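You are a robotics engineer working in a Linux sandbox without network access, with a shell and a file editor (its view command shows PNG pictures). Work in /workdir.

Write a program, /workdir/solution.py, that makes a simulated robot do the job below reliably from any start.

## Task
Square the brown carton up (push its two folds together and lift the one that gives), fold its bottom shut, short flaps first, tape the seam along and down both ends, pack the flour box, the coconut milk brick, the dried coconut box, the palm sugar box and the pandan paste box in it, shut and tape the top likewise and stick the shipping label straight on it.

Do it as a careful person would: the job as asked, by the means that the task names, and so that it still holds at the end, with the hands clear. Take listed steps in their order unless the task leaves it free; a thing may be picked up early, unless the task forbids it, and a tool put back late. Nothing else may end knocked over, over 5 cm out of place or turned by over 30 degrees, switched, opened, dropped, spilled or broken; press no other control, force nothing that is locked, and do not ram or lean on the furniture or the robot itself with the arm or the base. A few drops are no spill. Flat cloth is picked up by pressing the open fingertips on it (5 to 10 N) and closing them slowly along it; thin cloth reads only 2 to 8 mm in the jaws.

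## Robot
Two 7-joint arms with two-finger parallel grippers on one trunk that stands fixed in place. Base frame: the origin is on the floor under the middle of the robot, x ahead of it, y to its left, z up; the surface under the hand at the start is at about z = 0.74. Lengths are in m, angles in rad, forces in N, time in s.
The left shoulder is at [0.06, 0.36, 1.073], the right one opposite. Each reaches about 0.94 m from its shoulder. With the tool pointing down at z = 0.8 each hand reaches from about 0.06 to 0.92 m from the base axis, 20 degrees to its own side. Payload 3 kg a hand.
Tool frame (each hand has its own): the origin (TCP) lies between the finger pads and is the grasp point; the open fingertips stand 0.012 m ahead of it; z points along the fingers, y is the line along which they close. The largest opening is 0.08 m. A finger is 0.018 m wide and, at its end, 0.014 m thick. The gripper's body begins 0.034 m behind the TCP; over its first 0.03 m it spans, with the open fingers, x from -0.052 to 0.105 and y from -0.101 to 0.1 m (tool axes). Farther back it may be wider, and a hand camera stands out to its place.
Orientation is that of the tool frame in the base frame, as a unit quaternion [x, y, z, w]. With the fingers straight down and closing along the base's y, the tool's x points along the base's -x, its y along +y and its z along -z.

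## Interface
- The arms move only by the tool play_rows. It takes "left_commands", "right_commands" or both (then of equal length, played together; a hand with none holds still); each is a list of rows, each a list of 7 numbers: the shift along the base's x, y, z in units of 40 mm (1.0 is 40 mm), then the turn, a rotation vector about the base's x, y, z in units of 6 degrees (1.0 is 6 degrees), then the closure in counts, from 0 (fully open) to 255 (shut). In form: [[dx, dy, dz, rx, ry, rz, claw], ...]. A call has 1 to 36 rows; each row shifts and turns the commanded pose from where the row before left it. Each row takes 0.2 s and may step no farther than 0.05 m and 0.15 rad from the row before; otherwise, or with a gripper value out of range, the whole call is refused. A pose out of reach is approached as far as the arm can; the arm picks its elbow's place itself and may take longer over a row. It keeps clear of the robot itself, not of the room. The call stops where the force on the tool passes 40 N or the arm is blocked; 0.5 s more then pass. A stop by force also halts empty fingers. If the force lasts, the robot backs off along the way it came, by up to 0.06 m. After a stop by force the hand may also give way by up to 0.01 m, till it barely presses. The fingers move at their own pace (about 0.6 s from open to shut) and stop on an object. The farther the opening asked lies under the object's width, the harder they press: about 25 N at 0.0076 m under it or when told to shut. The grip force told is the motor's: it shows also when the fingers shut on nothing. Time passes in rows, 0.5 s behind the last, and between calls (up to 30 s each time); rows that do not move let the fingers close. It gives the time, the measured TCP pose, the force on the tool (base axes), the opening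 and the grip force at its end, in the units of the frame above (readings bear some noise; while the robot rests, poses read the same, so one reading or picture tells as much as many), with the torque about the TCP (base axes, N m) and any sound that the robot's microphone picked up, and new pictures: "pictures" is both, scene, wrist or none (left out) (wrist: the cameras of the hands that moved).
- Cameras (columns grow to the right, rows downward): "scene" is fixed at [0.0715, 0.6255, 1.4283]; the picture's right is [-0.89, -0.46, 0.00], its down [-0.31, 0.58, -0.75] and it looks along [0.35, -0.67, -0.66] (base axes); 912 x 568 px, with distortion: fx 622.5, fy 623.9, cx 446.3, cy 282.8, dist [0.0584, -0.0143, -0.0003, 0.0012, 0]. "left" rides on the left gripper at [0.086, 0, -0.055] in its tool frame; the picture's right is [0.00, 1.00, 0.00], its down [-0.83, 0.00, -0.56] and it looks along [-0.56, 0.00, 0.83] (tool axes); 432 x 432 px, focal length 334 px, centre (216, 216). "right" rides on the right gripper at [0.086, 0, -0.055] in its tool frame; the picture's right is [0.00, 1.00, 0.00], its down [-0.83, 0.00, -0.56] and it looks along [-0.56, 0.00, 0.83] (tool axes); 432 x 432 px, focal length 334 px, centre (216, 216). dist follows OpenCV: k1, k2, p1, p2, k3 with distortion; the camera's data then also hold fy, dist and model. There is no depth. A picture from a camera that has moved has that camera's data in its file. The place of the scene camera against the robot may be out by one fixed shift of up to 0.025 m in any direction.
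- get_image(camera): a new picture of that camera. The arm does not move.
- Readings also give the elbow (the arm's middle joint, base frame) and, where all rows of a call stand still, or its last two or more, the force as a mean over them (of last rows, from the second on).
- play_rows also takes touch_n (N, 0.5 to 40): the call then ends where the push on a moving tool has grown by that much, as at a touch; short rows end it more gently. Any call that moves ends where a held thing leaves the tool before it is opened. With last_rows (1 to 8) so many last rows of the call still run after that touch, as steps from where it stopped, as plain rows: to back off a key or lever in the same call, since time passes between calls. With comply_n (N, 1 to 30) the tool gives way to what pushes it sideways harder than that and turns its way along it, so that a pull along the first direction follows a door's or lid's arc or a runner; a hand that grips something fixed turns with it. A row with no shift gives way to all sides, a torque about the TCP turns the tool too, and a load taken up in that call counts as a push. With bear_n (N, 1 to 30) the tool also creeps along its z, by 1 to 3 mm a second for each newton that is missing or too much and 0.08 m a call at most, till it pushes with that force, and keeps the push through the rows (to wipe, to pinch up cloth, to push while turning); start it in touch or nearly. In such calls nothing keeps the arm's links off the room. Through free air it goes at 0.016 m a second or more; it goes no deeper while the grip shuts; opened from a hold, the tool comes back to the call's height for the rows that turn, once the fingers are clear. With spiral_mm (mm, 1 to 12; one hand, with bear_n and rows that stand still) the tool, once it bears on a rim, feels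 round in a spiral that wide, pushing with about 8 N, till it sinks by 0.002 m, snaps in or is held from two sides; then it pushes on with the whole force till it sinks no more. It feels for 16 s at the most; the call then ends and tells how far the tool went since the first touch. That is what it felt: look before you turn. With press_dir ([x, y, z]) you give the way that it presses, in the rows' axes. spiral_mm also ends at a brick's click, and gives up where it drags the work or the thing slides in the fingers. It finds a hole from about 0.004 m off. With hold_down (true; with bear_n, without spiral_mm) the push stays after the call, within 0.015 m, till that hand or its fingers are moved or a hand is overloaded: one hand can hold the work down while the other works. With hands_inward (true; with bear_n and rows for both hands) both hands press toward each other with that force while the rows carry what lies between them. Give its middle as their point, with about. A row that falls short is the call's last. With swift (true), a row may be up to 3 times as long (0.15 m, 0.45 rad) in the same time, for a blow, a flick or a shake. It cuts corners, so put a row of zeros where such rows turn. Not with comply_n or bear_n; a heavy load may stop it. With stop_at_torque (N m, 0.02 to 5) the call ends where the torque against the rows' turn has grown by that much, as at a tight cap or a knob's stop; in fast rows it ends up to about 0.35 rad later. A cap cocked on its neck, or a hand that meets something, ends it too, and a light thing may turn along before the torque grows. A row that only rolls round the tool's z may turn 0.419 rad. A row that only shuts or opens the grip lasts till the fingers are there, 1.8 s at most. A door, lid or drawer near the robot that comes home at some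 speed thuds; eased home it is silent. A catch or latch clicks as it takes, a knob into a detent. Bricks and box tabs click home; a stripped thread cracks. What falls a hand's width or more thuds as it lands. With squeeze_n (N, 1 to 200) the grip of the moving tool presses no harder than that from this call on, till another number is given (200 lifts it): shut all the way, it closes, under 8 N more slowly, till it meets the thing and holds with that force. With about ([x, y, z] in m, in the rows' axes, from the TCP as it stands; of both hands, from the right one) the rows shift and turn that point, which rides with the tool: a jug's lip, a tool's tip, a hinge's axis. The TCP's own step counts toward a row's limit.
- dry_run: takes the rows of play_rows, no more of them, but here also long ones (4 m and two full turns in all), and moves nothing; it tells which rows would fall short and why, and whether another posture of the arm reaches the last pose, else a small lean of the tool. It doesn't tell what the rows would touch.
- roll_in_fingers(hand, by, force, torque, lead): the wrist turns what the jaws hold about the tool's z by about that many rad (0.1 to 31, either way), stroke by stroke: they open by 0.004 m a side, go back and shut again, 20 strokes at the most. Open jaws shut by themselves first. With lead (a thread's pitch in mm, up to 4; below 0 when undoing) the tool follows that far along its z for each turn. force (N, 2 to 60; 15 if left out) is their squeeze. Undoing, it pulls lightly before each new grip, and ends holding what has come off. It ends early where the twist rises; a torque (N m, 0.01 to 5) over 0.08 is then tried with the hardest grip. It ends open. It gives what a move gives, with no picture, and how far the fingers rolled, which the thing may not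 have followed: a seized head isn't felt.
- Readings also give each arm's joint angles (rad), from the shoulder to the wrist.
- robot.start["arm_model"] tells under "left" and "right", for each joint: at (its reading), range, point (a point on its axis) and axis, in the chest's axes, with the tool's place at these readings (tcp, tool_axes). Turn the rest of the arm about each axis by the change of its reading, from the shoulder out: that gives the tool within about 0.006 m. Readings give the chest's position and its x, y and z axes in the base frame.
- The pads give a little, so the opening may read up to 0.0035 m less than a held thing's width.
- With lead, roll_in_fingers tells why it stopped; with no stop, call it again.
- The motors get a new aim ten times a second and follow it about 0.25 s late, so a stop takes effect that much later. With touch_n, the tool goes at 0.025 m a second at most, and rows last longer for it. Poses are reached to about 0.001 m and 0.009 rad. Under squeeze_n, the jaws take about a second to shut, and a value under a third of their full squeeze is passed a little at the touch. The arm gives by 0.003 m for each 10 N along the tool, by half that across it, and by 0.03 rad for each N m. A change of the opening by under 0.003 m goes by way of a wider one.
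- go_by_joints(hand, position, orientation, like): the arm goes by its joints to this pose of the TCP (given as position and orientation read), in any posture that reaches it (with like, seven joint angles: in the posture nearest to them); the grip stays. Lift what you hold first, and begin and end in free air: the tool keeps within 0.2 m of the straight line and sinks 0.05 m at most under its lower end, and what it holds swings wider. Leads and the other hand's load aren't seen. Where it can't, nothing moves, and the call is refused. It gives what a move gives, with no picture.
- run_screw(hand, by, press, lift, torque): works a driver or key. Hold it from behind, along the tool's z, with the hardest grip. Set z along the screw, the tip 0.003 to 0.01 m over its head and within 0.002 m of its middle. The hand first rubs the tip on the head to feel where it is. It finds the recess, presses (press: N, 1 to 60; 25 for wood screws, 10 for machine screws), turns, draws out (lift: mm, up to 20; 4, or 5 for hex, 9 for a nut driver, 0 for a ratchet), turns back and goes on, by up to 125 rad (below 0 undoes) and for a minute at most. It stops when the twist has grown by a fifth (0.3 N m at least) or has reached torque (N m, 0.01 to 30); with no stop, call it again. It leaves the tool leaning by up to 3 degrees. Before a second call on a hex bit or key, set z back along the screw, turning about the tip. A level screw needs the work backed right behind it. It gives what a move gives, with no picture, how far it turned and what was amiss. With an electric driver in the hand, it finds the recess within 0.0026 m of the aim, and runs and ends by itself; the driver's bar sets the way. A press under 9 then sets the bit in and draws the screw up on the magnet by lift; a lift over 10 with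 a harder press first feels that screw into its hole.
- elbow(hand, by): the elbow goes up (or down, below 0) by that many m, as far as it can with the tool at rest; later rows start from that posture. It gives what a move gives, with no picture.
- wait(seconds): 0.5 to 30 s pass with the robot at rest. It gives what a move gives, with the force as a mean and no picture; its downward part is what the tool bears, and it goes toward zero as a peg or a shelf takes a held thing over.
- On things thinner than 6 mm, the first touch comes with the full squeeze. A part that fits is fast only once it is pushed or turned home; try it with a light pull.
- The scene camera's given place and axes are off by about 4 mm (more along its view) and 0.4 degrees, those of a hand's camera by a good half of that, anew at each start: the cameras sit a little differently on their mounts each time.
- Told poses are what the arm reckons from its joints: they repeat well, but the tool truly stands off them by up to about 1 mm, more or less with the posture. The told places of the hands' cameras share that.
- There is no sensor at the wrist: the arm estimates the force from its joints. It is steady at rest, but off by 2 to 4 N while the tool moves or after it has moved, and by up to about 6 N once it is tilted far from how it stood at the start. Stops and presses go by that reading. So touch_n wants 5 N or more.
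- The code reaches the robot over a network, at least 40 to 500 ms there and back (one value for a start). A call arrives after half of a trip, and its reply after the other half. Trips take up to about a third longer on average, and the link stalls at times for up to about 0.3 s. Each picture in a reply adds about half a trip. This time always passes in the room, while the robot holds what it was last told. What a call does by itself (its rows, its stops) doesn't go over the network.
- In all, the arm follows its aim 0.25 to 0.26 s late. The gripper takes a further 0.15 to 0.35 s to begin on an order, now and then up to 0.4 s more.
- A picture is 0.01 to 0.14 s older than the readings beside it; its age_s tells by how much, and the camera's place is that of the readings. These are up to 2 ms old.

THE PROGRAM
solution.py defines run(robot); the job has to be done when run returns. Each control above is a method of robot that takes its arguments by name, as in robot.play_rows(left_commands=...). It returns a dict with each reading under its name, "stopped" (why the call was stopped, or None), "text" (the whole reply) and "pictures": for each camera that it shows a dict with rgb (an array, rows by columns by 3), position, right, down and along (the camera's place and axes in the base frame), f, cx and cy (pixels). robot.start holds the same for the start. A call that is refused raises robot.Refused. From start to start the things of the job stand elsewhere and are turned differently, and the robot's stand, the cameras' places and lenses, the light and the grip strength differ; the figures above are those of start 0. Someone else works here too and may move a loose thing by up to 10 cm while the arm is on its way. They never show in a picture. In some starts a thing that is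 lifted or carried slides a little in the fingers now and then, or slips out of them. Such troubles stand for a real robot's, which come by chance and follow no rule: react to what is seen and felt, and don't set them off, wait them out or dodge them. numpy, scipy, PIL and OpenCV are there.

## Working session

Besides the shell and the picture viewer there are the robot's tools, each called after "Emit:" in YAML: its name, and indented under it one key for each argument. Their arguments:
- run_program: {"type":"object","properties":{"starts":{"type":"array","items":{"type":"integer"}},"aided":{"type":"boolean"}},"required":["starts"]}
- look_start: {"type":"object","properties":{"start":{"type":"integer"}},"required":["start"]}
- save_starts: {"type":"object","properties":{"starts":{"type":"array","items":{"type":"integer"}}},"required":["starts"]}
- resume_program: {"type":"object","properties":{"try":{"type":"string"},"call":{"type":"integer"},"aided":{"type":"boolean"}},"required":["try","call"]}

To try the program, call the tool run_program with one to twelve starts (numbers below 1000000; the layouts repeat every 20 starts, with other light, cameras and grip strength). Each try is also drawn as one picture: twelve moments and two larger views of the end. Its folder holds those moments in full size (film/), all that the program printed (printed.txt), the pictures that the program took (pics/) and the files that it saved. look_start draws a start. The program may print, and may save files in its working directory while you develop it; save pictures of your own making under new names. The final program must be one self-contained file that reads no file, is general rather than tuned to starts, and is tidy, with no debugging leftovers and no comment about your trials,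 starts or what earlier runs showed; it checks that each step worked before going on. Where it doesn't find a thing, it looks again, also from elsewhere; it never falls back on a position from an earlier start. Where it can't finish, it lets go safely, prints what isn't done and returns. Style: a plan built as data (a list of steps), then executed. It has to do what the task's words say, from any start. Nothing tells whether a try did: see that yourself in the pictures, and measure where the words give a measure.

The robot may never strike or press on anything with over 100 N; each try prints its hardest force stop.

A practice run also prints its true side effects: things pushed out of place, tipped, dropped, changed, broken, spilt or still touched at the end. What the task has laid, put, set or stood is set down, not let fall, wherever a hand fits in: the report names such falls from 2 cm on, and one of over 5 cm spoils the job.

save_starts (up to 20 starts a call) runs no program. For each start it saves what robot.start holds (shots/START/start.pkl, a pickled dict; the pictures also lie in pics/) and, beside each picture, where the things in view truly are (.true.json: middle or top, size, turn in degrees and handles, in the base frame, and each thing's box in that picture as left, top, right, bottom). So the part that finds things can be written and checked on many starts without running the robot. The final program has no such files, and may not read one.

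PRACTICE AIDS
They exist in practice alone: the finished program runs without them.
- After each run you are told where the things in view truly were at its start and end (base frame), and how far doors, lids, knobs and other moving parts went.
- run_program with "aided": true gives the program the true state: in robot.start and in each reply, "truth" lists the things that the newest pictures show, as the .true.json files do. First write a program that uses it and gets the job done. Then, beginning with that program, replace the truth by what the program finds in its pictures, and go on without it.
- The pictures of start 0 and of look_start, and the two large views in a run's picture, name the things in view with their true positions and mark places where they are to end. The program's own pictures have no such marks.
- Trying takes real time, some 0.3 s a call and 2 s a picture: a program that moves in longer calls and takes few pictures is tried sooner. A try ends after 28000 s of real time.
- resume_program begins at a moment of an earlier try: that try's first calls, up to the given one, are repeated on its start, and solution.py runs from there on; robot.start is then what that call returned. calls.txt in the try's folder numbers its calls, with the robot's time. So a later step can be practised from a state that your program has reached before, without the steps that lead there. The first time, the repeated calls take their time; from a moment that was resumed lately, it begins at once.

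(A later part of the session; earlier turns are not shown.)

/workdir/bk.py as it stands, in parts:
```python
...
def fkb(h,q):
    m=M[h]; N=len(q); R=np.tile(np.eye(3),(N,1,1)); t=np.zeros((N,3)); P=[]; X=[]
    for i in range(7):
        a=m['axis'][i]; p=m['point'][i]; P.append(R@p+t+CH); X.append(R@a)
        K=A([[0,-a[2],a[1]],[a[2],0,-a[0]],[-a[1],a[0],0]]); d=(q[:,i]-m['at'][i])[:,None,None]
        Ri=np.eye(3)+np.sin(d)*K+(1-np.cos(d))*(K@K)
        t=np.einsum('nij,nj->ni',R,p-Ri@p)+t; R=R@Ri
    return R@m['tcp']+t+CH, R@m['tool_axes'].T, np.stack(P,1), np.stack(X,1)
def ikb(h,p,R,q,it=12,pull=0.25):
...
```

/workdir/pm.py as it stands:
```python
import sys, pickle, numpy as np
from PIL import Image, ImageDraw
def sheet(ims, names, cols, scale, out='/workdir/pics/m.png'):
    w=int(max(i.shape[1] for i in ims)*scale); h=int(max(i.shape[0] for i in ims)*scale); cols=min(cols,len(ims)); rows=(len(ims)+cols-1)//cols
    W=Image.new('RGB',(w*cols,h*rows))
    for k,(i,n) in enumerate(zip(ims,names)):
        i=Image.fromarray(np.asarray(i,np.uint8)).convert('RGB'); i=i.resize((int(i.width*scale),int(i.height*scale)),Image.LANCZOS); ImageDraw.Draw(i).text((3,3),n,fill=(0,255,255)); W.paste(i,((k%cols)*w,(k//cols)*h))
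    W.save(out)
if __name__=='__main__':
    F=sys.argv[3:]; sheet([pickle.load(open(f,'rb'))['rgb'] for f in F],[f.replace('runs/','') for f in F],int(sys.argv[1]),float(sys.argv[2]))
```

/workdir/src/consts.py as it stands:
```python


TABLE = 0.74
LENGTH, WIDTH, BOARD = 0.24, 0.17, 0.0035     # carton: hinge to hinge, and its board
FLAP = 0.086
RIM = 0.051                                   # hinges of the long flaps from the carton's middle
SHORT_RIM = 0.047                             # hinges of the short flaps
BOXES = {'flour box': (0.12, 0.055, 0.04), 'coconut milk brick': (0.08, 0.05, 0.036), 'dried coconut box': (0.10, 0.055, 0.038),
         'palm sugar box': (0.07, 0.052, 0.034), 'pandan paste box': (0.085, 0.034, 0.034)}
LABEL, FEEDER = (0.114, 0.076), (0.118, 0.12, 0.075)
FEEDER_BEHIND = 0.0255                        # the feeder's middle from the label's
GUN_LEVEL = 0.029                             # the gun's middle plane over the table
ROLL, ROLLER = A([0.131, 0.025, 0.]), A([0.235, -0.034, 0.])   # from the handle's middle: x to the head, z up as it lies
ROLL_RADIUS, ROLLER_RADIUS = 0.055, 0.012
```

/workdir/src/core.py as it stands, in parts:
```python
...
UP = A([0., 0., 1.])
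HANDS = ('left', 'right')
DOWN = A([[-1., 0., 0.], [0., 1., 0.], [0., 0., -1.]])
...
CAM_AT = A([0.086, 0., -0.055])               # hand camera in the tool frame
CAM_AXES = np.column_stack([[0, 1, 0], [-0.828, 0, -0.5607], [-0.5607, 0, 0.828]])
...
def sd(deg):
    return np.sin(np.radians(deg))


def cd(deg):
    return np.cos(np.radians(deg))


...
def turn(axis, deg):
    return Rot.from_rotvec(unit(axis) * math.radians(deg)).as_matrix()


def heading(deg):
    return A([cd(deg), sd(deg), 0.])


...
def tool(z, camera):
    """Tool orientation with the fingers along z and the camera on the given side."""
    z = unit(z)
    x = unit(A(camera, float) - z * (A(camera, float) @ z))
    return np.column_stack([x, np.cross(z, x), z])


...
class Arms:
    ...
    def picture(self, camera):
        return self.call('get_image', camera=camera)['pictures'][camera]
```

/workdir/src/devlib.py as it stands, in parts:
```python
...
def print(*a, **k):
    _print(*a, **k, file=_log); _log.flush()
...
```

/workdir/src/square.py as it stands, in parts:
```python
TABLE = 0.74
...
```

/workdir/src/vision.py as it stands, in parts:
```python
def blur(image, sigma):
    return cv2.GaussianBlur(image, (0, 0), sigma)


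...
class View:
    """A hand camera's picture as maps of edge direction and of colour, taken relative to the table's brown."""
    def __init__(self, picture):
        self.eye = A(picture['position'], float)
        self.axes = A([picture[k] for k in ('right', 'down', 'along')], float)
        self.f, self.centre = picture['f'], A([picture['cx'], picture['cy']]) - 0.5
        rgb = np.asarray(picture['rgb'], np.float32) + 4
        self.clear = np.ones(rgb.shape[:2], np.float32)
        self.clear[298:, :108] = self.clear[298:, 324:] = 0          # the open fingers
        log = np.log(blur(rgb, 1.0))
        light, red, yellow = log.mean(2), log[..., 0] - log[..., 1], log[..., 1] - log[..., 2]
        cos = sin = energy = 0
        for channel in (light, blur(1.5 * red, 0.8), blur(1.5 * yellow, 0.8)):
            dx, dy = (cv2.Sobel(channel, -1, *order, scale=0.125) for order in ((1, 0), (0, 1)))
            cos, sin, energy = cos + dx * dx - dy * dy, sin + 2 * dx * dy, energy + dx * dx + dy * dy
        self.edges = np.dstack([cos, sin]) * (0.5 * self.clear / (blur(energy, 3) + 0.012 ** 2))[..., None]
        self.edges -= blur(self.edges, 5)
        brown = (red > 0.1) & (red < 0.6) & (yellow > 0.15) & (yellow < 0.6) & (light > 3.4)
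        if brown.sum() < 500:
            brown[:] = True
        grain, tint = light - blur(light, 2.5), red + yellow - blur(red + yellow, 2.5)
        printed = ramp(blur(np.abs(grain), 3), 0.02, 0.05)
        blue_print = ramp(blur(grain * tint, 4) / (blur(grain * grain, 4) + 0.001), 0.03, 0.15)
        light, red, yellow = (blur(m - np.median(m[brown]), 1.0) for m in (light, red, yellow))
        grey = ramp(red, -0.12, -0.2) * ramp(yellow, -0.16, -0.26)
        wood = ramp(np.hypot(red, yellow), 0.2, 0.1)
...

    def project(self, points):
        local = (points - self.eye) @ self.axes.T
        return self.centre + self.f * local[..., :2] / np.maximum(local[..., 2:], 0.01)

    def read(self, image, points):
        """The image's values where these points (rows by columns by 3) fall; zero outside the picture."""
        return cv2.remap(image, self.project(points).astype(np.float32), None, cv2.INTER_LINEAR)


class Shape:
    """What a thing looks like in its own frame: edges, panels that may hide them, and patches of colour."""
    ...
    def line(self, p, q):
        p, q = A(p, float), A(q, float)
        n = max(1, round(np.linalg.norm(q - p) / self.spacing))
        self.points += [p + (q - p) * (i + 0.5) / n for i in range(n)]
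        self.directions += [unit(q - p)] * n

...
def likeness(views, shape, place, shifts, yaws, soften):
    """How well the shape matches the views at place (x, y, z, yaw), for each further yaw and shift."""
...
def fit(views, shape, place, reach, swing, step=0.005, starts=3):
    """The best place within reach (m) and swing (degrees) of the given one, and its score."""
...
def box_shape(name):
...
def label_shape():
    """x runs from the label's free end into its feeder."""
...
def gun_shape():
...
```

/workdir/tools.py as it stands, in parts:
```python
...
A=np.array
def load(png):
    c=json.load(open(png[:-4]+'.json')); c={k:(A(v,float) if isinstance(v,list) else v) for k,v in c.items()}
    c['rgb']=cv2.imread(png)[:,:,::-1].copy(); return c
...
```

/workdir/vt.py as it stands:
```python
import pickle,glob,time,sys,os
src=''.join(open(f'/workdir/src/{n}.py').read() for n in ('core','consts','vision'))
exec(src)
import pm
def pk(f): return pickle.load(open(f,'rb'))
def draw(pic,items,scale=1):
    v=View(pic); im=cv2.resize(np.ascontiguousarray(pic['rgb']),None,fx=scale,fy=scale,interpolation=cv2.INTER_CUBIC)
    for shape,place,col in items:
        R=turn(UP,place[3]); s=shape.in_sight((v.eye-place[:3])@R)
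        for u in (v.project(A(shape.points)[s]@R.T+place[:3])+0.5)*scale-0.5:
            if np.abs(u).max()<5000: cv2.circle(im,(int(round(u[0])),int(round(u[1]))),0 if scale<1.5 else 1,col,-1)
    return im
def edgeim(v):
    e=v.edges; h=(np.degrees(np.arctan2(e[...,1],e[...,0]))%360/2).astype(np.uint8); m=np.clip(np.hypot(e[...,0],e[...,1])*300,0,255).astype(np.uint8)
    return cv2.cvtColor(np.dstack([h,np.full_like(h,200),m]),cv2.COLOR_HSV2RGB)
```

View /workdir/pics/m.png

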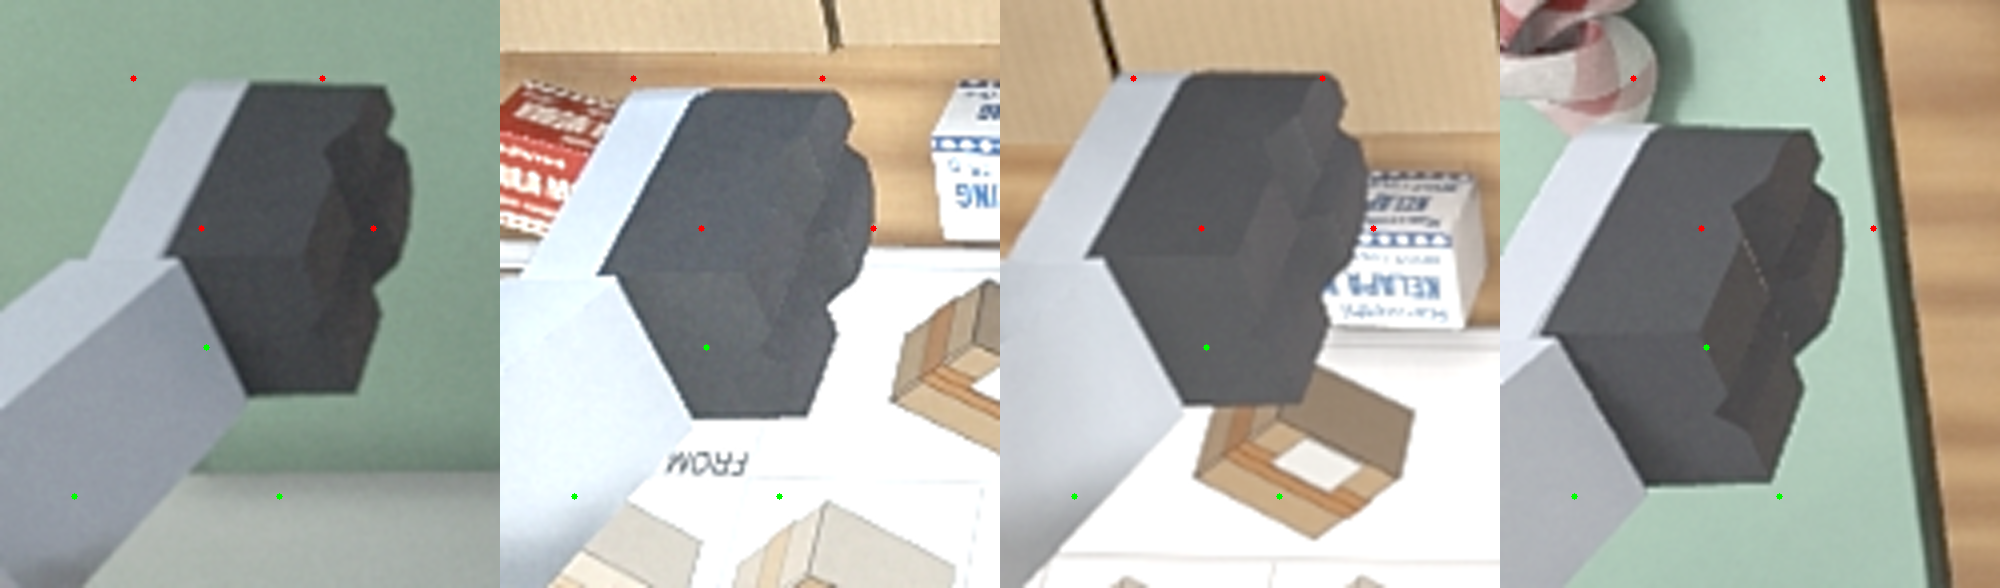

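```bash
cd /workdir; cat > vt2.py <<'E'
exec(open('/workdir/vt.py').read())
from scipy.optimize import minimize
import tools
def raw(pic):
    pic=dict(pic); v=View.__new__(View)
    log=np.log(blur(np.asarray(pic['rgb'],np.float32)+4,1.0)).mean(2)
    dx,dy=(cv2.Sobel(log,-1,*o,scale=.125) for o in ((1,0),(0,1))); e=dx*dx+dy*dy
    v.edges=np.dstack([dx*dx-dy*dy,2*dx*dy])*(0.5/(blur(e,3)+0.012**2))[...,None]; v.edges-=blur(v.edges,5)
    v.eye,v.axes,v.f,v.centre=CAM_AT,CAM_AXES.T,pic['f'],A([215.5,215.5]); return v
def pads(p):
    x1,x0,yo,zf,zb=p; s=Shape(0.001)
    for k in (-1,1):
        s.line([x1,k*yo,zf],[x1,k*yo,zb]); s.line([x1,k*yo,zb],[x0,k*yo,zb]); s.line([x1,k*yo,zf],[x1,k*(yo-.008),zf]); s.line([x0,k*yo,zb],[x0,k*(yo-.008),zb])
    return s
def best(v,s):
    at=np.zeros(3)
    for st,n in ((0.001,7),(0.0003,4),(0.0001,3)):
        g=np.arange(-n,n+1)*st; sh=at+np.stack(np.meshgrid(g,g,g),-1).reshape(-1,3)
        sc=likeness([v],s,A([0,0,0,0.]),sh,[0],st/0.0005)[0]; at=sh[sc.argmax()]
    return at,sc.max()
V=[raw(tools.load(f)) for f in sorted(glob.glob('shots/*/pics/*left.png')+glob.glob('shots/*/pics/*right.png'))]
def solve(px,py,x=None,z=None):
    d=CAM_AXES@A([(px-216)/333.7,(py-216)/333.7,1]); k=(x-CAM_AT[0])/d[0] if x is not None else (z-CAM_AT[2])/d[2]; return CAM_AT+k*d
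a=solve(22.5,348.7,x=.009); b=solve(47.5,303.7,x=.009); c=solve(46,386,z=a[2]); print(a,b,c)
p=A([.009,c[0],-a[1],b[2],a[2]])
for it in range(3):
    r=[best(v,pads(p)) for v in V]; S=A([q[0] for q in r]); m=np.median(S,0); print(p.round(5),'median',m*1000,'sd',S.std(0)*1000,'score',np.sort([q[1] for q in r])[[0,1,20]])
    p=p+[m[0],m[0],0,m[2],m[2]]; S=S-A([m[0],0,m[2]])
    f=lambda q:-sum(likeness([v],pads(p+q*1e-3),A([0,0,0,0.]),s[None],[0],0.5)[0,0] for v,s in zip(V,S))
    o=minimize(f,np.zeros(5),method='Nelder-Mead',options=dict(initial_simplex=np.vstack([np.zeros(5),np.eye(5)*.3]),maxfev=100)); p=p+o.x*1e-3
r=[best(v,pads(p)) for v in V]; S=A([q[0] for q in r]); print(p.round(5),S.mean(0)*1000); print((S*1000).round(1).T)
for s in (0,2,5,8):
    for h in HANDS:
        print(s,h,[ (best(raw(pk(f'runs/049_start{s}/{f}_{h}.pkl')),pads(p))[0]*1000).round(1) for f in 'ab'])
E
timeout 550 python3 - < vt2.py
```

```text
[ 0.009      -0.05016984 -0.00265257] [ 0.009      -0.04995549  0.01233769] [-0.00883083 -0.04917027 -0.00265257]
[ 0.009   -0.00883  0.05017  0.01234 -0.00265] median [-1.6   0.35 -0.95] sd [2.36988924 1.54773827 3.18162596] score [0.712022   0.71300822 0.78782145]
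[ 0.00779 -0.01118  0.05018  0.011   -0.00348] median [0.15 0.25 0.15] sd [2.23073839 1.53678032 3.17804087] score [0.86481738 0.90640631 1.08847973]
[ 0.00812 -0.01109  0.05015  0.01084 -0.00331] median [0.05 0.3  0.  ] sd [2.23418889 1.53050441 3.17946143] score [0.89008449 0.94243246 1.14832875]
[ 0.00816 -0.01108  0.05016  0.01084 -0.00329] [-0.2075  0.26   -0.3525]
[[-1.7 -4.2  2.5 -1.8  1.5 -0.1  0.1  2.6  0.3  0.5 -1.2  0.  -1.  -3.1
  -3.1 -0.8 -2.5 -2.7 -3.3  0.1 -1.2  2.9  0.2  4.  -2.8  1.2  0.   1.7
   4.4  0.3 -0.9 -0.5 -2.1 -1.3 -3.3 -2.9  1.5  2.8  1.6  4. ]
 [-1.4  2.  -1.7  0.8 -3.1  0.7 -0.1 -1.3 -1.  -0.1  2.8  2.7  1.1 -0.8
   0.6 -0.1 -1.2  1.3  3.2  0.7  0.1  1.   2.9  0.4 -0.2 -1.3  1.3  1.
   0.2 -0.3  0.4  2.   3.6 -1.7 -1.3 -1.4  0.4  0.8 -0.6 -2. ]
 [ 0.   5.2 -2.1  1.7 -5.4  0.5  3.7 -2.  -1.5 -0.4  0.6 -5.6  1.3  0.8
  -1.9 -1.1  3.4  7.4  3.2  2.6  0.3 -4.9 -3.8 -5.1  1.4 -0.3 -0.2 -5.6
  -3.1  2.4  1.3 -1.3  2.2  0.   4.   0.8  1.1 -5.1 -3.5 -5.1]]
0 left [array([-1.8, -1.4,  0. ]), array([-1.8, -1.4,  0. ])]
0 right [array([-4.3,  2. ,  5.2]), array([-4.2,  2. ,  5.2])]
2 left [array([-2.8, -0.2,  1.4]), array([-2.8, -0.2,  1.4])]
2 right [array([ 1.2, -1.3, -0.3]), array([ 1.2, -1.3, -0.3])]
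5 left [array([-0.8,  0.3,  1.3]), array([-0.9,  0.3,  1.3])]
5 right [array([-0.5,  2. , -1.4]), array([-0.5,  2. , -1.4])]
8 left [array([1.5, 0.4, 1.1]), array([1.5, 0.4, 1.2])]
8 right [array([ 2.7,  0.8, -5.1]), array([ 2.8,  0.8, -5.1])]
```

```bash
cd /workdir; python3 - <<'E'
s=open('src/vision.py').read()
s=s.replace("""        self.edges = np.dstack([cos, sin]) * (0.5 * self.clear / (blur(energy, 3) + 0.012 ** 2))[..., None]
        self.edges -= blur(self.edges, 5)
""","""        self.edges = np.dstack([cos, sin]) * (0.5 / (blur(energy, 3) + 0.012 ** 2))[..., None]
        self.edges -= blur(self.edges, 5)
        self.eye, self.axes = CAM_AT, CAM_AXES.T
        offset = self.axes @ self.finger_offset()
        self.axes = A([picture[k] for k in ('right', 'down', 'along')], float)
        self.eye = A(picture['position']) - offset @ self.axes
        self.edges *= self.clear[..., None]
""")
s=s.replace("""        self.eye = A(picture['position'], float)
        self.axes = A([picture[k] for k in ('right', 'down', 'along')], float)
        self.f,""","        self.f,")
s=s.replace("""    def project(self""","""    def finger_offset(self):
        \"\"\"How far the open finger pads seem displaced, which shows how the camera sits on its mount.\"\"\"
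        pads, offset = Shape(0.001), np.zeros(3)
        for y in (-0.0502, 0.0502):
            corners = [[0.0082, y * 0.84, 0.0108], [0.0082, y, 0.0108], [0.0082, y, -0.0033], [-0.0111, y, -0.0033], [-0.0111, y * 0.84, -0.0033]]
            for p, q in zip(corners, corners[1:]):
                pads.line(p, q)
        for step, n in ((0.001, 8), (0.0003, 4), (0.0001, 3)):
            shifts = offset + np.stack(np.meshgrid(*[np.arange(-n, n + 1) * step] * 3), -1).reshape(-1, 3)
            offset = shifts[likeness([self], pads, np.zeros(4), shifts, [0], step / 0.0005).argmax()]
        return offset

    def project(self""")
s=s.replace("self.clear[298:, :108] = self.clear[298:, 324:] = 0 ","self.clear[295:, :112] = self.clear[295:, 320:] = 0 ")
open('src/vision.py','w').write(s)
E
cat > vt3.py <<'E'
exec(open('/workdir/vt.py').read())
names=list(BOXES)+['shipping label']
for s in (0,2,5,8):
  for f in sorted(glob.glob(f'runs/049_start{s}/[abc]*.pkl')):
    p=pk(f); v=View(p); K={t['name']:t for t in p['truth']}; o=f[4:]+' '
    for n in names+['red tape gun']:
        if n not in K: continue
        t=K[n]; c=A(t['handles'][0] if 'gun' in n else t['centre']); u=v.project(c)
        if u.min()<60 or u.max()>372 or (u[1]>270 and abs(u[0]-216)>70): continue
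        sh=gun_shape() if 'gun' in n else label_shape() if 'label' in n else box_shape(n); y=t['yaw']+(90 if 'label' in n else 0)
        pl,sc=fit([v],sh,[c[0]+.004,c[1]-.003,TABLE,y+4],0.03,20,0.005)
        o+=f"| {n[:4]} {sc:.2f} {(pl[0]-c[0])*1000:4.1f} {(pl[1]-c[1])*1000:4.1f} {pl[3]-y:4.1f} "
    print(o)
E
timeout 550 python3 - < vt3.py
```

```text
/049_start0/a_left.pkl | flou 1.08 -0.2  0.0  0.5 | coco 1.13 -0.8  0.1 -1.0 | drie 1.03 -2.0 -0.7 -0.9 | pand 0.70  0.6 -0.3 -0.7 | ship 1.48  0.2  1.0 -0.1 
/049_start0/a_right.pkl | drie 1.08 -2.5  1.0  0.4 
/049_start0/b_left.pkl | drie 1.10 -2.0 -0.3 -0.9 | ship 1.13 -3.3 -1.2 -0.1 
/049_start0/b_right.pkl | palm 0.92 -4.2  0.5 -0.0 | red  1.48 -3.6  0.4  1.1 
/049_start0/c0_left.pkl | flou 1.04 -0.6 -0.2  0.5 
/049_start0/c0_right.pkl | red  1.42 -3.6  0.0  1.1 
/049_start0/c1_left.pkl | flou 0.82 -1.4 -0.7 -0.4 | coco 1.05 -0.6  0.0 -0.4 | pand 0.71 -8.2  0.4 -1.6 
/049_start0/c2_left.pkl | drie 1.19 -0.6 -0.6  0.3 | palm 0.81 -2.2 -4.6 -0.8 
/049_start0/c3_right.pkl | palm 0.95 -1.0 -0.6  0.8 
/049_start0/c4_left.pkl | coco 0.39 -1.0 -1.0 -1.2 | pand 0.81 -0.6 -0.6 -0.5 
/049_start0/c5_left.pkl | ship 1.45  0.5  1.4  0.4 
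/049_start2/a_left.pkl | flou 1.06 -2.2  0.9  0.7 | coco 1.11 -2.2  0.8  0.4 | pand 0.82 -3.0 -0.8 -0.1 | ship 1.70 -2.1  0.0  0.4 
/049_start2/a_right.pkl | palm 0.70  0.4  0.8  0.9 
/049_start2/b_left.pkl | drie 1.11 -2.4  0.0 -0.3 | palm 0.74 -3.2  0.0  0.2 | pand 0.86 -2.6 -0.4  0.2 
/049_start2/b_right.pkl | red  1.51 -2.2  2.0  0.5 
/049_start2/c0_left.pkl | flou 1.04 -1.8  0.8  0.3 | coco 0.85 -2.6  0.0  0.4 | pand 0.58 -3.6 -0.4 -0.1 
/049_start2/c0_right.pkl | red  1.42 -2.2  1.6  0.4 
/049_start2/c1_left.pkl | flou 0.84 -1.8  0.8  1.0 | coco 1.04 -2.6  0.0  0.4 
/049_start2/c2_left.pkl | drie 1.26 -1.3 -1.2 -0.2 
/049_start2/c3_right.pkl | drie 0.96 -0.2  1.3  0.3 | palm 0.92 -0.6  0.8  0.1 
/049_start2/c4_left.pkl | drie 0.88 -2.6  1.6 -0.3 | pand 0.84 -1.4  1.2  0.2 
/049_start2/c5_left.pkl | ship 1.79 -2.2  0.8 -0.1 
/049_start5/a_left.pkl | flou 1.03 -0.7  3.2 -0.1 | coco 1.01 -1.4  3.8  0.4 | pand 1.00  0.1  4.4  0.2 
/049_start5/a_right.pkl | palm 0.74 -8.4  1.2  0.1 
/049_start5/b_left.pkl | flou 1.09 -1.0  2.8 -0.1 | drie 1.17 -0.6  4.6 -0.3 | pand 1.01 -0.6  3.6  0.2 
/049_start5/b_right.pkl | red  1.57 -1.4  0.0  0.5 
/049_start5/c0_left.pkl | flou 1.02 -0.2  1.6 -0.1 | pand 0.85 -0.6  3.2 -0.1 
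/049_start5/c0_right.pkl | red  1.46 -1.8  0.0  0.4 
/049_start5/c1_left.pkl | flou 0.72  1.6  1.6 -0.6 | coco 1.12  0.6  1.2  0.4 
/049_start5/c2_left.pkl | drie 1.40 -0.6  0.8  0.3 
/049_start5/c3_right.pkl | palm 0.92  0.6 -0.4  0.1 
/049_start5/c4_left.pkl | pand 0.97 -0.6  2.0  1.0 
/049_start5/c5_left.pkl | ship 1.68  1.0  2.4  0.4 
/049_start8/a_left.pkl | flou 1.01 -3.2  1.2  0.5 | coco 1.25 -3.0  1.2  0.4 | pand 0.98 -4.6  1.6 -0.5 | ship 1.58 -4.2  1.6  0.4 
/049_start8/a_right.pkl | drie 1.07 -2.9 -1.0  0.8 
/049_start8/b_left.pkl | flou 1.04 -2.2  0.4  0.3 | coco 1.02 -2.6  0.0  0.4 | pand 0.97 -2.9  1.2  0.2 
/049_start8/b_right.pkl | red  1.43 -1.4 -1.8  1.5 
/049_start8/c0_left.pkl | flou 1.01 -1.0  0.8  0.3 
/049_start8/c0_right.pkl | red  1.42 -2.2  0.4  0.2 
/049_start8/c1_left.pkl | coco 1.11 -1.4 -0.4  0.4 
/049_start8/c2_left.pkl | drie 1.29 -1.0 -0.0  0.3 | pand 0.55 -0.6  5.2  1.0 
/049_start8/c3_right.pkl | palm 0.95 -0.6  1.2 -0.7 
/049_start8/c4_left.pkl | pand 0.97 -1.4  0.4  0.2 
/049_start8/c5_left.pkl | pand 0.89 -2.1  0.6 -0.1 | ship 1.68 -2.7  0.4  0.4 
```

```bash
cd /workdir
cat bk.py; cat kin.py; python3 - <<E
import pickle
for s in (0,2,5,8):
    K=pickle.load(open(f'runs/049_start{s}/known.pkl','rb'))
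    print(s,[(n[:6],K[n]['centre'][:2],K[n]['yaw']) for n in K if ('box' in n or 'brick' in n or 'gun' in n or 'shipping' in n)], K['red tape gun'].get('handles'))
E
nproc
```

```text
"""batch kinematics for offline reach studies"""
import numpy as np
from kin import M, CH, Rot, A
exec(open('/workdir/src/core.py').read().split('class Arms')[0])
def fkb(h,q):
    m=M[h]; N=len(q); R=np.tile(np.eye(3),(N,1,1)); t=np.zeros((N,3)); P=[]; X=[]
    for i in range(7):
        a=m['axis'][i]; p=m['point'][i]; P.append(R@p+t+CH); X.append(R@a)
        K=A([[0,-a[2],a[1]],[a[2],0,-a[0]],[-a[1],a[0],0]]); d=(q[:,i]-m['at'][i])[:,None,None]
        Ri=np.eye(3)+np.sin(d)*K+(1-np.cos(d))*(K@K)
        t=np.einsum('nij,nj->ni',R,p-Ri@p)+t; R=R@Ri
    return R@m['tcp']+t+CH, R@m['tool_axes'].T, np.stack(P,1), np.stack(X,1)
def ikb(h,p,R,q,it=12,pull=0.25):
    lo,hi=M[h]['range'].T; mid=(lo+hi)/2; half=(hi-lo)/2
    for k in range(it):
        pp,RR,P,X=fkb(h,q); e=np.c_[p-pp,0.3*Rot.from_matrix(R@RR.transpose(0,2,1)).as_rotvec()]
        J=np.concatenate([np.cross(X,pp[:,None]-P),0.3*X],2).transpose(0,2,1)
        Ji=J.transpose(0,2,1)@np.linalg.inv(J@J.transpose(0,2,1)+1e-4*np.eye(6))
        g=-pull*(np.exp(-(hi-q)/0.3)-np.exp(-(q-lo)/0.3))*(k<it-3)
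        dq=(Ji@e[...,None]+(np.eye(7)-Ji@J)@g[...,None])[...,0]
        dq*=np.minimum(1,0.4/(np.abs(dq).max(1)+1e-9))[:,None]; q=np.clip(q+dq,lo,hi)
    return q,np.linalg.norm(e,axis=1),np.minimum(q-lo,hi-q).min(1)
def best(h,poses,N=48,seed=0,top=1):
    lo,hi=M[h]['range'].T; q=np.random.RandomState(seed).uniform(lo,hi,(N,7)); q[0]=M[h]['at']
    q,e,mg=ikb(h,*poses[0],q,it=45); Q=[]; S=np.full(N,9.)
    for p,R in poses:
        q,e,mg=ikb(h,p,R,q,it=8); Q.append(q); S=np.minimum(S,np.where(e>0.003,-e*10,mg))
    o=np.argsort(-S)[:top]; return [(S[i],A(Q)[:,i]) for i in o]
ROLLER=A([0.235,-0.034,0.])
def gun_axes(tilt,travel):
    x,y=travel*sd(tilt)-UP*cd(tilt),-travel*cd(tilt)-UP*sd(tilt); return np.column_stack([x,y,np.cross(x,y)])
def grasp(pitch,cam): return tool([sd(pitch),0,-cd(pitch)],[cam,0,0])
def tape_poses(top,t,Rg,pg=A([.04,0,.004]),b0=20,b1=-52):
    e=0.1355; st=[(-e,-.055,b0),(-e,0,b0),(-.12,.012,b0*.7),(-.06,.012,b0*.3),(0,.012,0),(.06,.012,b1*.4),(.12,.012,b1*.8),(e,0,b1),(e,-.055,b1)]
    out=[]
    for s,hh,b in st:
        G=gun_axes(b,t); out.append((top+t*s+UP*hh-G@ROLLER+G@pg,G@Rg))
    return out
import pickle, numpy as np, sys
sys.path.insert(0,'/workdir')
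from scipy.spatial.transform import Rotation as Rot
A=np.array
_s=pickle.load(open('/workdir/shots/4/start.pkl','rb')); M=_s['arm_model']; CH=A([0,0,1.073])
def rod(a,t):
    K=A([[0,-a[2],a[1]],[a[2],0,-a[0]],[-a[1],a[0],0]]); return np.eye(3)+np.sin(t)*K+(1-np.cos(t))*K@K
for h in M:
    for k in ('at','range','point','axis','tcp','tool_axes'): M[h][k]=A(M[h][k],float)
    M[h]['axis']/=np.linalg.norm(M[h]['axis'],axis=1)[:,None]
def fk(h,q):
    m=M[h]; R=np.eye(3); t=np.zeros(3); P=[]; X=[]
    for i in range(7):
        a=m['axis'][i]; p=m['point'][i]; P.append(R@p+t+CH); X.append(R@a)
        Ri=rod(a,q[i]-m['at'][i]); t=R@(p-Ri@p)+t; R=R@Ri
    return R@m['tcp']+t+CH, R@m['tool_axes'].T, A(P), A(X)
def ik(h,p,R,q0=None,it=60,pull=0.3):
    m=M[h]; lo,hi=m['range'].T; q=(m['at'] if q0 is None else A(q0,float)).copy(); mid=(lo+hi)/2; half=(hi-lo)/2
    for k in range(it):
        pp,RR,P,X=fk(h,q); e=np.r_[p-pp,0.3*Rot.from_matrix(R@RR.T).as_rotvec()]
        J=np.vstack([np.cross(X,pp-P).T,0.3*X.T]); Ji=J.T@np.linalg.inv(J@J.T+1e-4*np.eye(6))
        z=(q-mid)/half; g=-pull*z**5*(k<it-8)
        dq=Ji@e+(np.eye(7)-Ji@J)@g; n=np.abs(dq).max()
        if n>0.3: dq*=0.3/n
        q=np.clip(q+dq,lo,hi)
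        if n<1e-4: break
    return q, np.linalg.norm(e), np.minimum(q-lo,hi-q).min()
def track(h,poses,q0=None,start=None,n=8):
    """follow poses from the start posture; returns [(q, err, margin, elbow, wrist)]"""
    q=M[h]['at'] if q0 is None else q0; p0,R0=fk(h,q)[:2]; out=[]
    for p,R in poses:
        rv=Rot.from_matrix(R@R0.T).as_rotvec(); k=max(1,int(max(np.linalg.norm(rv)/0.3,np.linalg.norm(p-p0)/0.08)))
        for t in np.arange(1,k+1)/k: q,e,mg=ik(h,p0+(p-p0)*t,Rot.from_rotvec(rv*t).as_matrix()@R0,q,it=20)
        P=fk(h,q)[2]; out.append((q,e,mg,P[3],P[4])); p0,R0=p,R
    return out
def report(h,poses,q0=None):
    o=track(h,poses,q0)
    for (p,R),(q,e,mg,el,wr) in zip(poses,o): print(h[0],np.round(p,2),'q',np.round(q,1),'err %.3f mg %.2f'%(e,mg),'el',np.round(el,2),'wr',np.round(wr,2))
    return o[-1][0]
0 [('flour ', [0.417, 0.195], -4.0), ('coconu', [0.331, 0.293], -34.0), ('dried ', [0.582, -0.023], -81.0), ('palm s', [0.593, -0.243], -92.0), ('pandan', [0.42, 0.302], 89.0), ('shippi', [0.65, 0.249], -60.0), ('red ta', [0.522, -0.385], -2.0)] [[0.428, -0.4, 0.769]]
2 [('flour ', [0.399, 0.133], -7.0), ('coconu', [0.408, 0.23], -1.0), ('dried ', [0.673, 0.016], -109.0), ('palm s', [0.685, -0.123], 75.0), ('pandan', [0.525, 0.168], -59.0), ('shippi', [0.659, 0.205], -119.0), ('red ta', [0.502, -0.437], 8.0)] [[0.412, -0.467, 0.769]]
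5 [('flour ', [0.493, 0.22], 167.0), ('coconu', [0.47, 0.333], -83.0), ('dried ', [0.721, 0.045], -92.0), ('palm s', [0.729, -0.176], 72.0), ('pandan', [0.602, 0.15], -180.0), ('shippi', [0.653, 0.29], -90.0), ('red ta', [0.562, -0.426], 10.0)] [[0.473, -0.459, 0.769]]
8 [('flour ', [0.577, 0.158], 115.0), ('coconu', [0.461, 0.242], 30.0), ('dried ', [0.771, -0.055], -92.0), ('palm s', [0.771, -0.295], -87.0), ('pandan', [0.711, 0.087], -15.0), ('shippi', [0.703, 0.19], -90.0), ('red ta', [0.612, -0.526], 10.0)] [[0.523, -0.559, 0.769]]
2
```

```bash
cd /workdir; cat > reach.py <<'E'
from bk import *
exec(open('/workdir/src/consts.py').read())
XS=[.36,.40,.44,.48,.52,.56,.60]; YS=[.0,-.05,-.10,-.15,-.20]
C=A([(x,y,0) for y in YS for x in XS])
def run(h,poses):
    """poses relative to the spot; batch over spots"""
    q=np.tile(M[h]['at'],(len(C),1)); p0,R0=[a[0] for a in fkb(h,q)[:2]]; p0=p0-C; S=np.full(len(C),9.)
    for p,R in poses:
        rv=Rot.from_matrix(R@R0.T).as_rotvec(); n=max(1,int(np.linalg.norm(rv)/.25),int(np.linalg.norm(p-p0,axis=-1).max()/.06))
        for t in np.arange(1,n+1)/n: q,e,mg=ikb(h,C+p0+(p-p0)*t,Rot.from_rotvec(rv*t).as_matrix()@R0,q,it=7)
        q,e,mg=ikb(h,C+p,R,q,it=10); S=np.minimum(S,np.where(e>.003,-e*10,mg)); p0,R0=p,R
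    return S
def table(name,**P):
    S=[run(h,P[h]).reshape(len(YS),-1) for h in P]; print(name,list(P))
    for i,y in enumerate(YS): print(f'  y {y:5.2f} '+'  | '.join(' '.join(f'{v:5.2f}' if v>=0 else '    -' for v in s[i]) for s in S))
def ready(yaw,z=1.12,d=.135):
    u=heading(yaw); return {h:[(s*u*d+UP*z,tool(-UP,s*u))] for h,s in (('left',-1),('right',1))}
def clamp(yaw,g,spins,z):
    u=heading(yaw); r=ready(yaw)
    return {h:r[h]+[(s*u*.138+UP*zz,turn(u,sp)@tool(-s*u*cd(g)-UP*sd(g),-UP)) for sp,zz in zip(spins,z)] for h,s in (('left',-1),('right',1))}
if __name__=='__main__':
    table('ready',**ready(-90)); table('ready55',**ready(-55))
    for g in (50,40,30): table(f'clamp start45 g{g}',**clamp(-90,g,[45,45],[.86,.96]))
    table('clamp start55 g50',**clamp(-90,50,[55,55],[.86,.96]))
    table('clamp end35 g50',**clamp(-90,50,[-35,-35],[.93,.81]))
    table('clamp end45 g30',**clamp(-90,30,[-45,-45],[.93,.86]))
    table('carry g50',**clamp(-90,50,[0,0],[.93,.81]))
    table('carry55 g50',**clamp(-55,50,[0,0],[.93,.81]))
    table('carry55 g50 away',**clamp(-55,50,[-20,-20],[.93,.81]))
    u=heading(-90); r=ready(-90)
    for rim in (.927,.844):
        table(f'tuck {rim}',**{h:r[h]+[(s*u*(.131-i)+UP*(rim+z+.01),tool(-s*u*cd(g)-UP*sd(g),-UP)) for i,z,g in ((-.07,.13,35),(.028,0,25))] for h,s in (('left',-1),('right',1))})
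E
timeout 550 python3 - <<E
__name__='__main__'
exec(open('/workdir/reach.py').read())
E
```

```text
ready ['left', 'right']
  y  0.00  0.54  0.62  0.72  0.82  0.93  1.06  1.20  |  0.54  0.62  0.72  0.82  0.93  1.06  1.20
  y -0.05  0.62  0.71  0.80  0.90  1.02  1.14  1.28  |  0.47  0.56  0.65  0.76  0.87  0.99  1.13
  y -0.10  0.72  0.80  0.90  1.00  1.11  1.24  1.39  |  0.42  0.51  0.60  0.71  0.82  0.95  1.08
  y -0.15  0.83  0.92  1.01  1.11  1.23  1.37  1.40  |  0.39  0.47  0.57  0.67  0.79  0.91  1.05
  y -0.20  0.96  1.04  1.14  1.25  1.37  1.40  1.25  |  0.37  0.46  0.55  0.66  0.77  0.90  1.03
ready55 ['left', 'right']
  y  0.00  0.45  0.51  0.58  0.67  0.76  0.87  0.98  |  0.75  0.85  0.96  1.09  1.23  1.38  1.36
  y -0.05  0.54  0.60  0.67  0.76  0.85  0.95  1.07  |  0.68  0.78  0.89  1.02  1.15  1.30  1.43
  y -0.10  0.65  0.71  0.78  0.86  0.95  1.06  1.18  |  0.62  0.72  0.84  0.96  1.09  1.24  1.41
  y -0.15  0.77  0.83  0.90  0.98  1.08  1.18  1.31  |  0.58  0.68  0.80  0.92  1.05  1.20  1.37
  y -0.20  0.90  0.96  1.04  1.12  1.22  1.33  1.44  |  0.55  0.66  0.77  0.89  1.03  1.18  1.34
clamp start45 g50 ['left', 'right']
  y  0.00     -     -     -     -     -     -  0.00  |     -     -     -     -     -     -     -
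  y -0.05     -     -     -     -     -     -     -  |     -     -     -     -     -     -     -
  y -0.10     -     -     -  0.00     -     -     -  |     -     -     -  0.08     -     -  0.01
  y -0.15     -     -     -     -     -     -     -  |     -     -     -     -     -  0.00  0.03
  y -0.20     -     -     -     -     -     -     -  |     -     -  0.01     -     -  0.01  0.05
clamp start45 g40 ['left', 'right']
  y  0.00     -     -     -     -  0.00  0.01  0.03  |     -     -     -     -     -  0.00  0.02
  y -0.05     -     -     -     -     -  0.00  0.01  |     -     -  0.02     -     -  0.01  0.04
  y -0.10     -     -     -     -     -  0.00  0.08  |     -     -  0.02  0.02  0.00  0.03  0.06
  y -0.15     -  0.06     -  0.00     -     -  0.04  |     -     -  0.06  0.05  0.00  0.04  0.08
  y -0.20     -     -     -     -     -     -  0.00  |     -     -  0.10  0.00  0.01  0.05  0.09
clamp start45 g30 ['left', 'right']
  y  0.00     -     -  0.10  0.00  0.02  0.04  0.07  |     -     -  0.01     -  0.01  0.03  0.06
  y -0.05     -     -  0.00  0.00  0.01  0.03  0.04  |     -     -  0.09  0.00  0.01  0.05  0.08
  y -0.10     -     -     -     -  0.00  0.01  0.01  |     -     -  0.05  0.00  0.02  0.05  0.10
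  y -0.15     -     -     -     -     -  0.00  0.21  |     -  0.01  0.15  0.00  0.02  0.06  0.11
  y -0.20     -     -     -     -     -  0.07  0.17  |     -  0.06  0.19     -  0.01  0.07  0.12
clamp start55 g50 ['left', 'right']
  y  0.00     -     -     -     -  0.00     -     -  |     -     -     -  0.09     -     -     -
  y -0.05     -     -     -  0.01  0.05  0.00     -  |     -     -     -     -     -     -     -
  y -0.10     -     -     -     -     -     -     -  |     -     -     -     -     -     -     -
  y -0.15     -     -     -     -     -     -     -  |     -     -     -  0.04     -     -     -
  y -0.20     -     -     -     -     -     -     -  |     -     -     -  0.07     -     -     -
clamp end35 g50 ['left', 'right']
  y  0.00  0.40  0.53  0.65  0.79  0.92  1.06  0.99  |  0.40  0.53  0.65  0.78  0.92  1.06  0.98
  y -0.05  0.45  0.57  0.69  0.82  0.96  1.05  0.95  |  0.37  0.50  0.63  0.76  0.87  0.99  1.00
  y -0.10  0.51  0.63  0.75  0.87  1.01  1.01  0.91  |  0.37  0.50  0.60  0.71  0.82  0.95  1.01
  y -0.15  0.60  0.70  0.82  0.94  1.04  0.95  0.85  |  0.38  0.47  0.57  0.67  0.79  0.91  1.00
  y -0.20  0.69  0.79  0.90  1.02  0.96  0.87  0.77  |  0.37  0.46  0.55  0.66  0.77  0.90  0.99
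clamp end45 g30 ['left', 'right']
  y  0.00  0.37  0.49  0.62  0.75  0.88  1.02  1.02  |  0.37  0.49  0.62  0.75  0.88  1.02  1.02
  y -0.05  0.40  0.52  0.64  0.77  0.90  1.04  1.00  |  0.36  0.49  0.61  0.74  0.87  0.99  1.03
  y -0.10  0.45  0.57  0.69  0.81  0.94  1.06  0.96  |  0.38  0.50  0.60  0.71  0.82  0.95  1.03
  y -0.15  0.53  0.63  0.75  0.87  0.99  1.01  0.90  |  0.39  0.47  0.57  0.67  0.79  0.91  1.01
  y -0.20  0.62  0.72  0.82  0.94  1.02  0.93  0.83  |  0.37  0.46  0.55  0.66  0.77  0.90  0.98
carry g50 ['left', 'right']
  y  0.00  0.15  0.27  0.39  0.51  0.63  0.75  0.88  |  0.15  0.27  0.39  0.51  0.63  0.75  0.88
  y -0.05  0.24  0.34  0.45  0.56  0.68  0.79  0.92  |  0.09  0.22  0.35  0.47  0.60  0.72  0.85
  y -0.10  0.34  0.43  0.53  0.63  0.74  0.85  0.97  |  0.05  0.19  0.32  0.45  0.58  0.71  0.84
  y -0.15  0.45  0.53  0.62  0.71  0.81  0.92  0.94  |  0.06  0.19  0.33  0.46  0.59  0.72  0.85
  y -0.20  0.57  0.64  0.72  0.80  0.81  0.82  0.86  |  0.09  0.22  0.36  0.49  0.62  0.75  0.88
carry55 g50 ['left', 'right']
  y  0.00     -     -     -     -  0.43  0.50  0.59  |  0.62  0.75  0.88  1.02  1.03  0.92  0.81
  y -0.05     -     -     -     -  0.37  0.46  0.56  |  0.58  0.71  0.85  0.99  1.07  0.96  0.84
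  y -0.10     -     -     -     -  0.29  0.38  0.50  |  0.56  0.69  0.83  0.96  1.09  0.98  0.87
  y -0.15     -     -     -     -     -  0.03  0.11  |  0.56  0.68  0.80  0.92  1.05  0.99  0.88
  y -0.20     -     -     -     -  0.03  0.09  0.16  |  0.55  0.66  0.77  0.89  1.03  0.99  0.88
carry55 g50 away ['left', 'right']
  y  0.00     -  0.13  0.19  0.28  0.38  0.49  0.60  |  0.75  0.85  0.96  1.01  0.90  0.78  0.62
  y -0.05  0.18  0.23  0.29  0.37  0.46  0.56  0.66  |  0.68  0.78  0.89  1.02  0.94  0.82  0.66
  y -0.10  0.27  0.35  0.41  0.48  0.56  0.65  0.74  |  0.62  0.72  0.84  0.96  0.96  0.84  0.69
  y -0.15  0.21  0.34  0.47  0.60  0.67  0.75  0.78  |  0.58  0.68  0.80  0.92  0.97  0.86  0.71
  y -0.20  0.18  0.30  0.41  0.54  0.68  0.68  0.33  |  0.55  0.66  0.77  0.89  0.97  0.86  0.71
tuck 0.927 ['left', 'right']
  y  0.00  0.12  0.25  0.38  0.51  0.64  0.77  0.91  |  0.13  0.25  0.38  0.51  0.64  0.77  0.91
  y -0.05  0.14  0.27  0.39  0.52  0.65  0.78  0.91  |  0.14  0.27  0.39  0.51  0.64  0.76  0.90
  y -0.10  0.19  0.31  0.43  0.55  0.68  0.80  0.94  |  0.12  0.25  0.38  0.51  0.63  0.76  0.89
  y -0.15  0.27  0.38  0.49  0.61  0.73  0.85  0.98  |  0.13  0.27  0.40  0.52  0.65  0.77  0.91
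  y -0.20  0.37  0.47  0.57  0.68  0.79  0.91  1.03  |  0.17  0.31  0.44  0.56  0.68  0.81  0.94
tuck 0.844 ['left', 'right']
  y  0.00  0.07  0.21  0.35  0.48  0.61  0.74  0.87  |  0.08  0.22  0.35  0.48  0.61  0.74  0.87
  y -0.05  0.11  0.24  0.37  0.49  0.62  0.75  0.88  |  0.08  0.22  0.35  0.48  0.61  0.75  0.88
  y -0.10  0.18  0.30  0.41  0.53  0.65  0.78  0.91  |  0.12  0.25  0.38  0.51  0.64  0.77  0.91
  y -0.15  0.27  0.37  0.48  0.59  0.70  0.82  0.95  |  0.19  0.31  0.44  0.57  0.69  0.82  0.96
  y -0.20  0.37  0.46  0.56  0.66  0.77  0.89  0.86  |  0.23  0.39  0.50  0.62  0.73  0.86  0.99
```

```bash
cd /workdir; timeout 550 python3 - <<E
__name__='x'
exec(open('/workdir/reach.py').read())
YS[:]=[0,-.1,-.2]; C=A([(x,y,0) for y in YS for x in XS])
for g in (45,):
    table(f'turn1 g{g}',**clamp(-90,g,[5,5,-40,-85,-85],[.86,.96,.95,.93,.89]))
    table(f'turn1 g{g} yaw-78',**clamp(-78,g,[0,0,-40,-90,-90],[.86,.96,.95,.93,.89]))
    table(f'turn1 g{g} yaw-95',**clamp(-95,g,[0,0,-40,-90,-90],[.86,.96,.95,.93,.89]))
    table(f'turn3 g{g}',**clamp(-90,g,[-90,-90,-40,0,0],[.96,.875,.96,.95,.82]))
    table(f'turn2 55 g{g}',**clamp(-55,g,[-90,-90,-60],[.96,.89,.96]))
    table(f'carry55 g{g}',**clamp(-55,g,[-25,-25],[.93,.82]))
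def far_near(rim):
    u=heading(-90); r=ready(-90); out={}
    for h,side in (('left',-1),('right',1)):
        w=np.cross(UP,u)*side; ahead=turn(UP,-50)@-w; R=tool(ahead*sd(40)-UP*cd(40),-ahead)
        pre=[(-A([.05,0,0])+UP*(rim+.14),DOWN),(-A([.05,0,0])+UP*(rim+.01),DOWN),(-A([.05,0,0])+UP*(rim+.12),DOWN)] if h=='left' else []
        out[h]=r[h]+pre+[(w*.13+u*side*.04+UP*(rim+.14),R),(w*.11+u*side*.04+UP*(rim+.08),R),(w*.055+u*side*.04+UP*(rim+.02),R)]
    return out
table('long .927',**far_near(.927)); table('long .844',**far_near(.844))
E
```

```text
turn1 g45 ['left', 'right']
  y  0.00  0.10  0.23  0.35  0.47  0.60  0.72  0.72  |  0.11  0.23  0.36  0.48  0.60  0.72  0.72
  y -0.10  0.31  0.40  0.50  0.60  0.71  0.78  0.65  |  0.02  0.15  0.29  0.43  0.56  0.69  0.72
  y -0.20  0.55  0.62  0.69  0.77  0.71  0.65  0.52  |  0.08  0.20  0.33  0.47  0.60  0.73  0.66
turn1 g45 yaw-78 ['left', 'right']
  y  0.00     -  0.12  0.25  0.36  0.48  0.60  0.72  |  0.30  0.42  0.55  0.67  0.73  0.57  0.29
  y -0.10  0.28  0.35  0.43  0.52  0.62  0.72  0.81  |  0.25  0.38  0.52  0.65  0.74  0.59  0.29
  y -0.20  0.45  0.59  0.66  0.72  0.29  0.47  0.56  |  0.30  0.43  0.57  0.70  0.70  0.53     -
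turn1 g45 yaw-95 ['left', 'right']
  y  0.00  0.20  0.32  0.45  0.57  0.70  0.73  0.57  |  0.07  0.20  0.32  0.44  0.56  0.68  0.77
  y -0.10  0.36  0.46  0.57  0.68  0.78  0.66  0.50  |     -  0.11  0.25  0.39  0.52  0.65  0.77
  y -0.20  0.57  0.65  0.74  0.76  0.65  0.53  0.31  |  0.05  0.16  0.29  0.43  0.56  0.69  0.71
turn3 g45 ['left', 'right']
  y  0.00  0.15  0.27  0.39  0.50  0.63  0.75  0.65  |  0.15  0.27  0.39  0.50  0.63  0.75  0.65
  y -0.10  0.32  0.42  0.52  0.62  0.73  0.73  0.60  |  0.08  0.21  0.34  0.46  0.59  0.72  0.65
  y -0.20  0.55  0.62  0.71  0.80  0.73  0.61  0.47  |  0.14  0.26  0.39  0.51  0.64  0.72  0.58
turn2 55 g45 ['left', 'right']
  y  0.00     -  0.10  0.22  0.34  0.46  0.58  0.71  |  0.75  0.74  0.59  0.28     -     -     -
  y -0.10  0.17  0.26  0.35  0.45  0.56  0.68  0.80  |  0.62  0.72  0.67  0.46     -     -     -
  y -0.20  0.38  0.47  0.56  0.65  0.74  0.85  0.96  |  0.55  0.66  0.62  0.48     -     -     -
carry55 g45 ['left', 'right']
  y  0.00  0.03  0.11  0.18  0.27  0.37  0.48  0.60  |  0.75  0.85  0.96  0.97  0.85  0.72  0.52
  y -0.10  0.26  0.32  0.38  0.46  0.55  0.64  0.74  |  0.62  0.72  0.84  0.96  0.91  0.78  0.61
  y -0.20  0.14  0.26  0.38  0.49  0.62  0.77  0.70  |  0.55  0.66  0.77  0.89  0.92  0.79  0.61
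long .927 ['left', 'right']
  y  0.00     -  0.02  0.07  0.14  0.22     -  0.43  |  0.54  0.62  0.72  0.82  0.93  0.98     -
  y -0.10  0.17  0.17  0.21  0.26  0.31  0.34  0.46  |  0.42  0.51  0.60  0.71  0.82  0.95  0.77
  y -0.20  0.30  0.36  0.45  0.56  0.48  0.48  0.51  |  0.37  0.46  0.55  0.66  0.77  0.90  0.82
long .844 ['left', 'right']
  y  0.00     -     -     -     -     -  0.51  0.56  |  0.54  0.62  0.72  0.82  0.93  0.94  0.72
  y -0.10     -     -     -  0.27  0.09  0.16  0.23  |  0.42  0.51  0.60  0.71  0.82  0.95  0.86
  y -0.20  0.07  0.10  0.14  0.20  0.27  0.28  0.36  |  0.37  0.46  0.55  0.66  0.77  0.90  0.91
```

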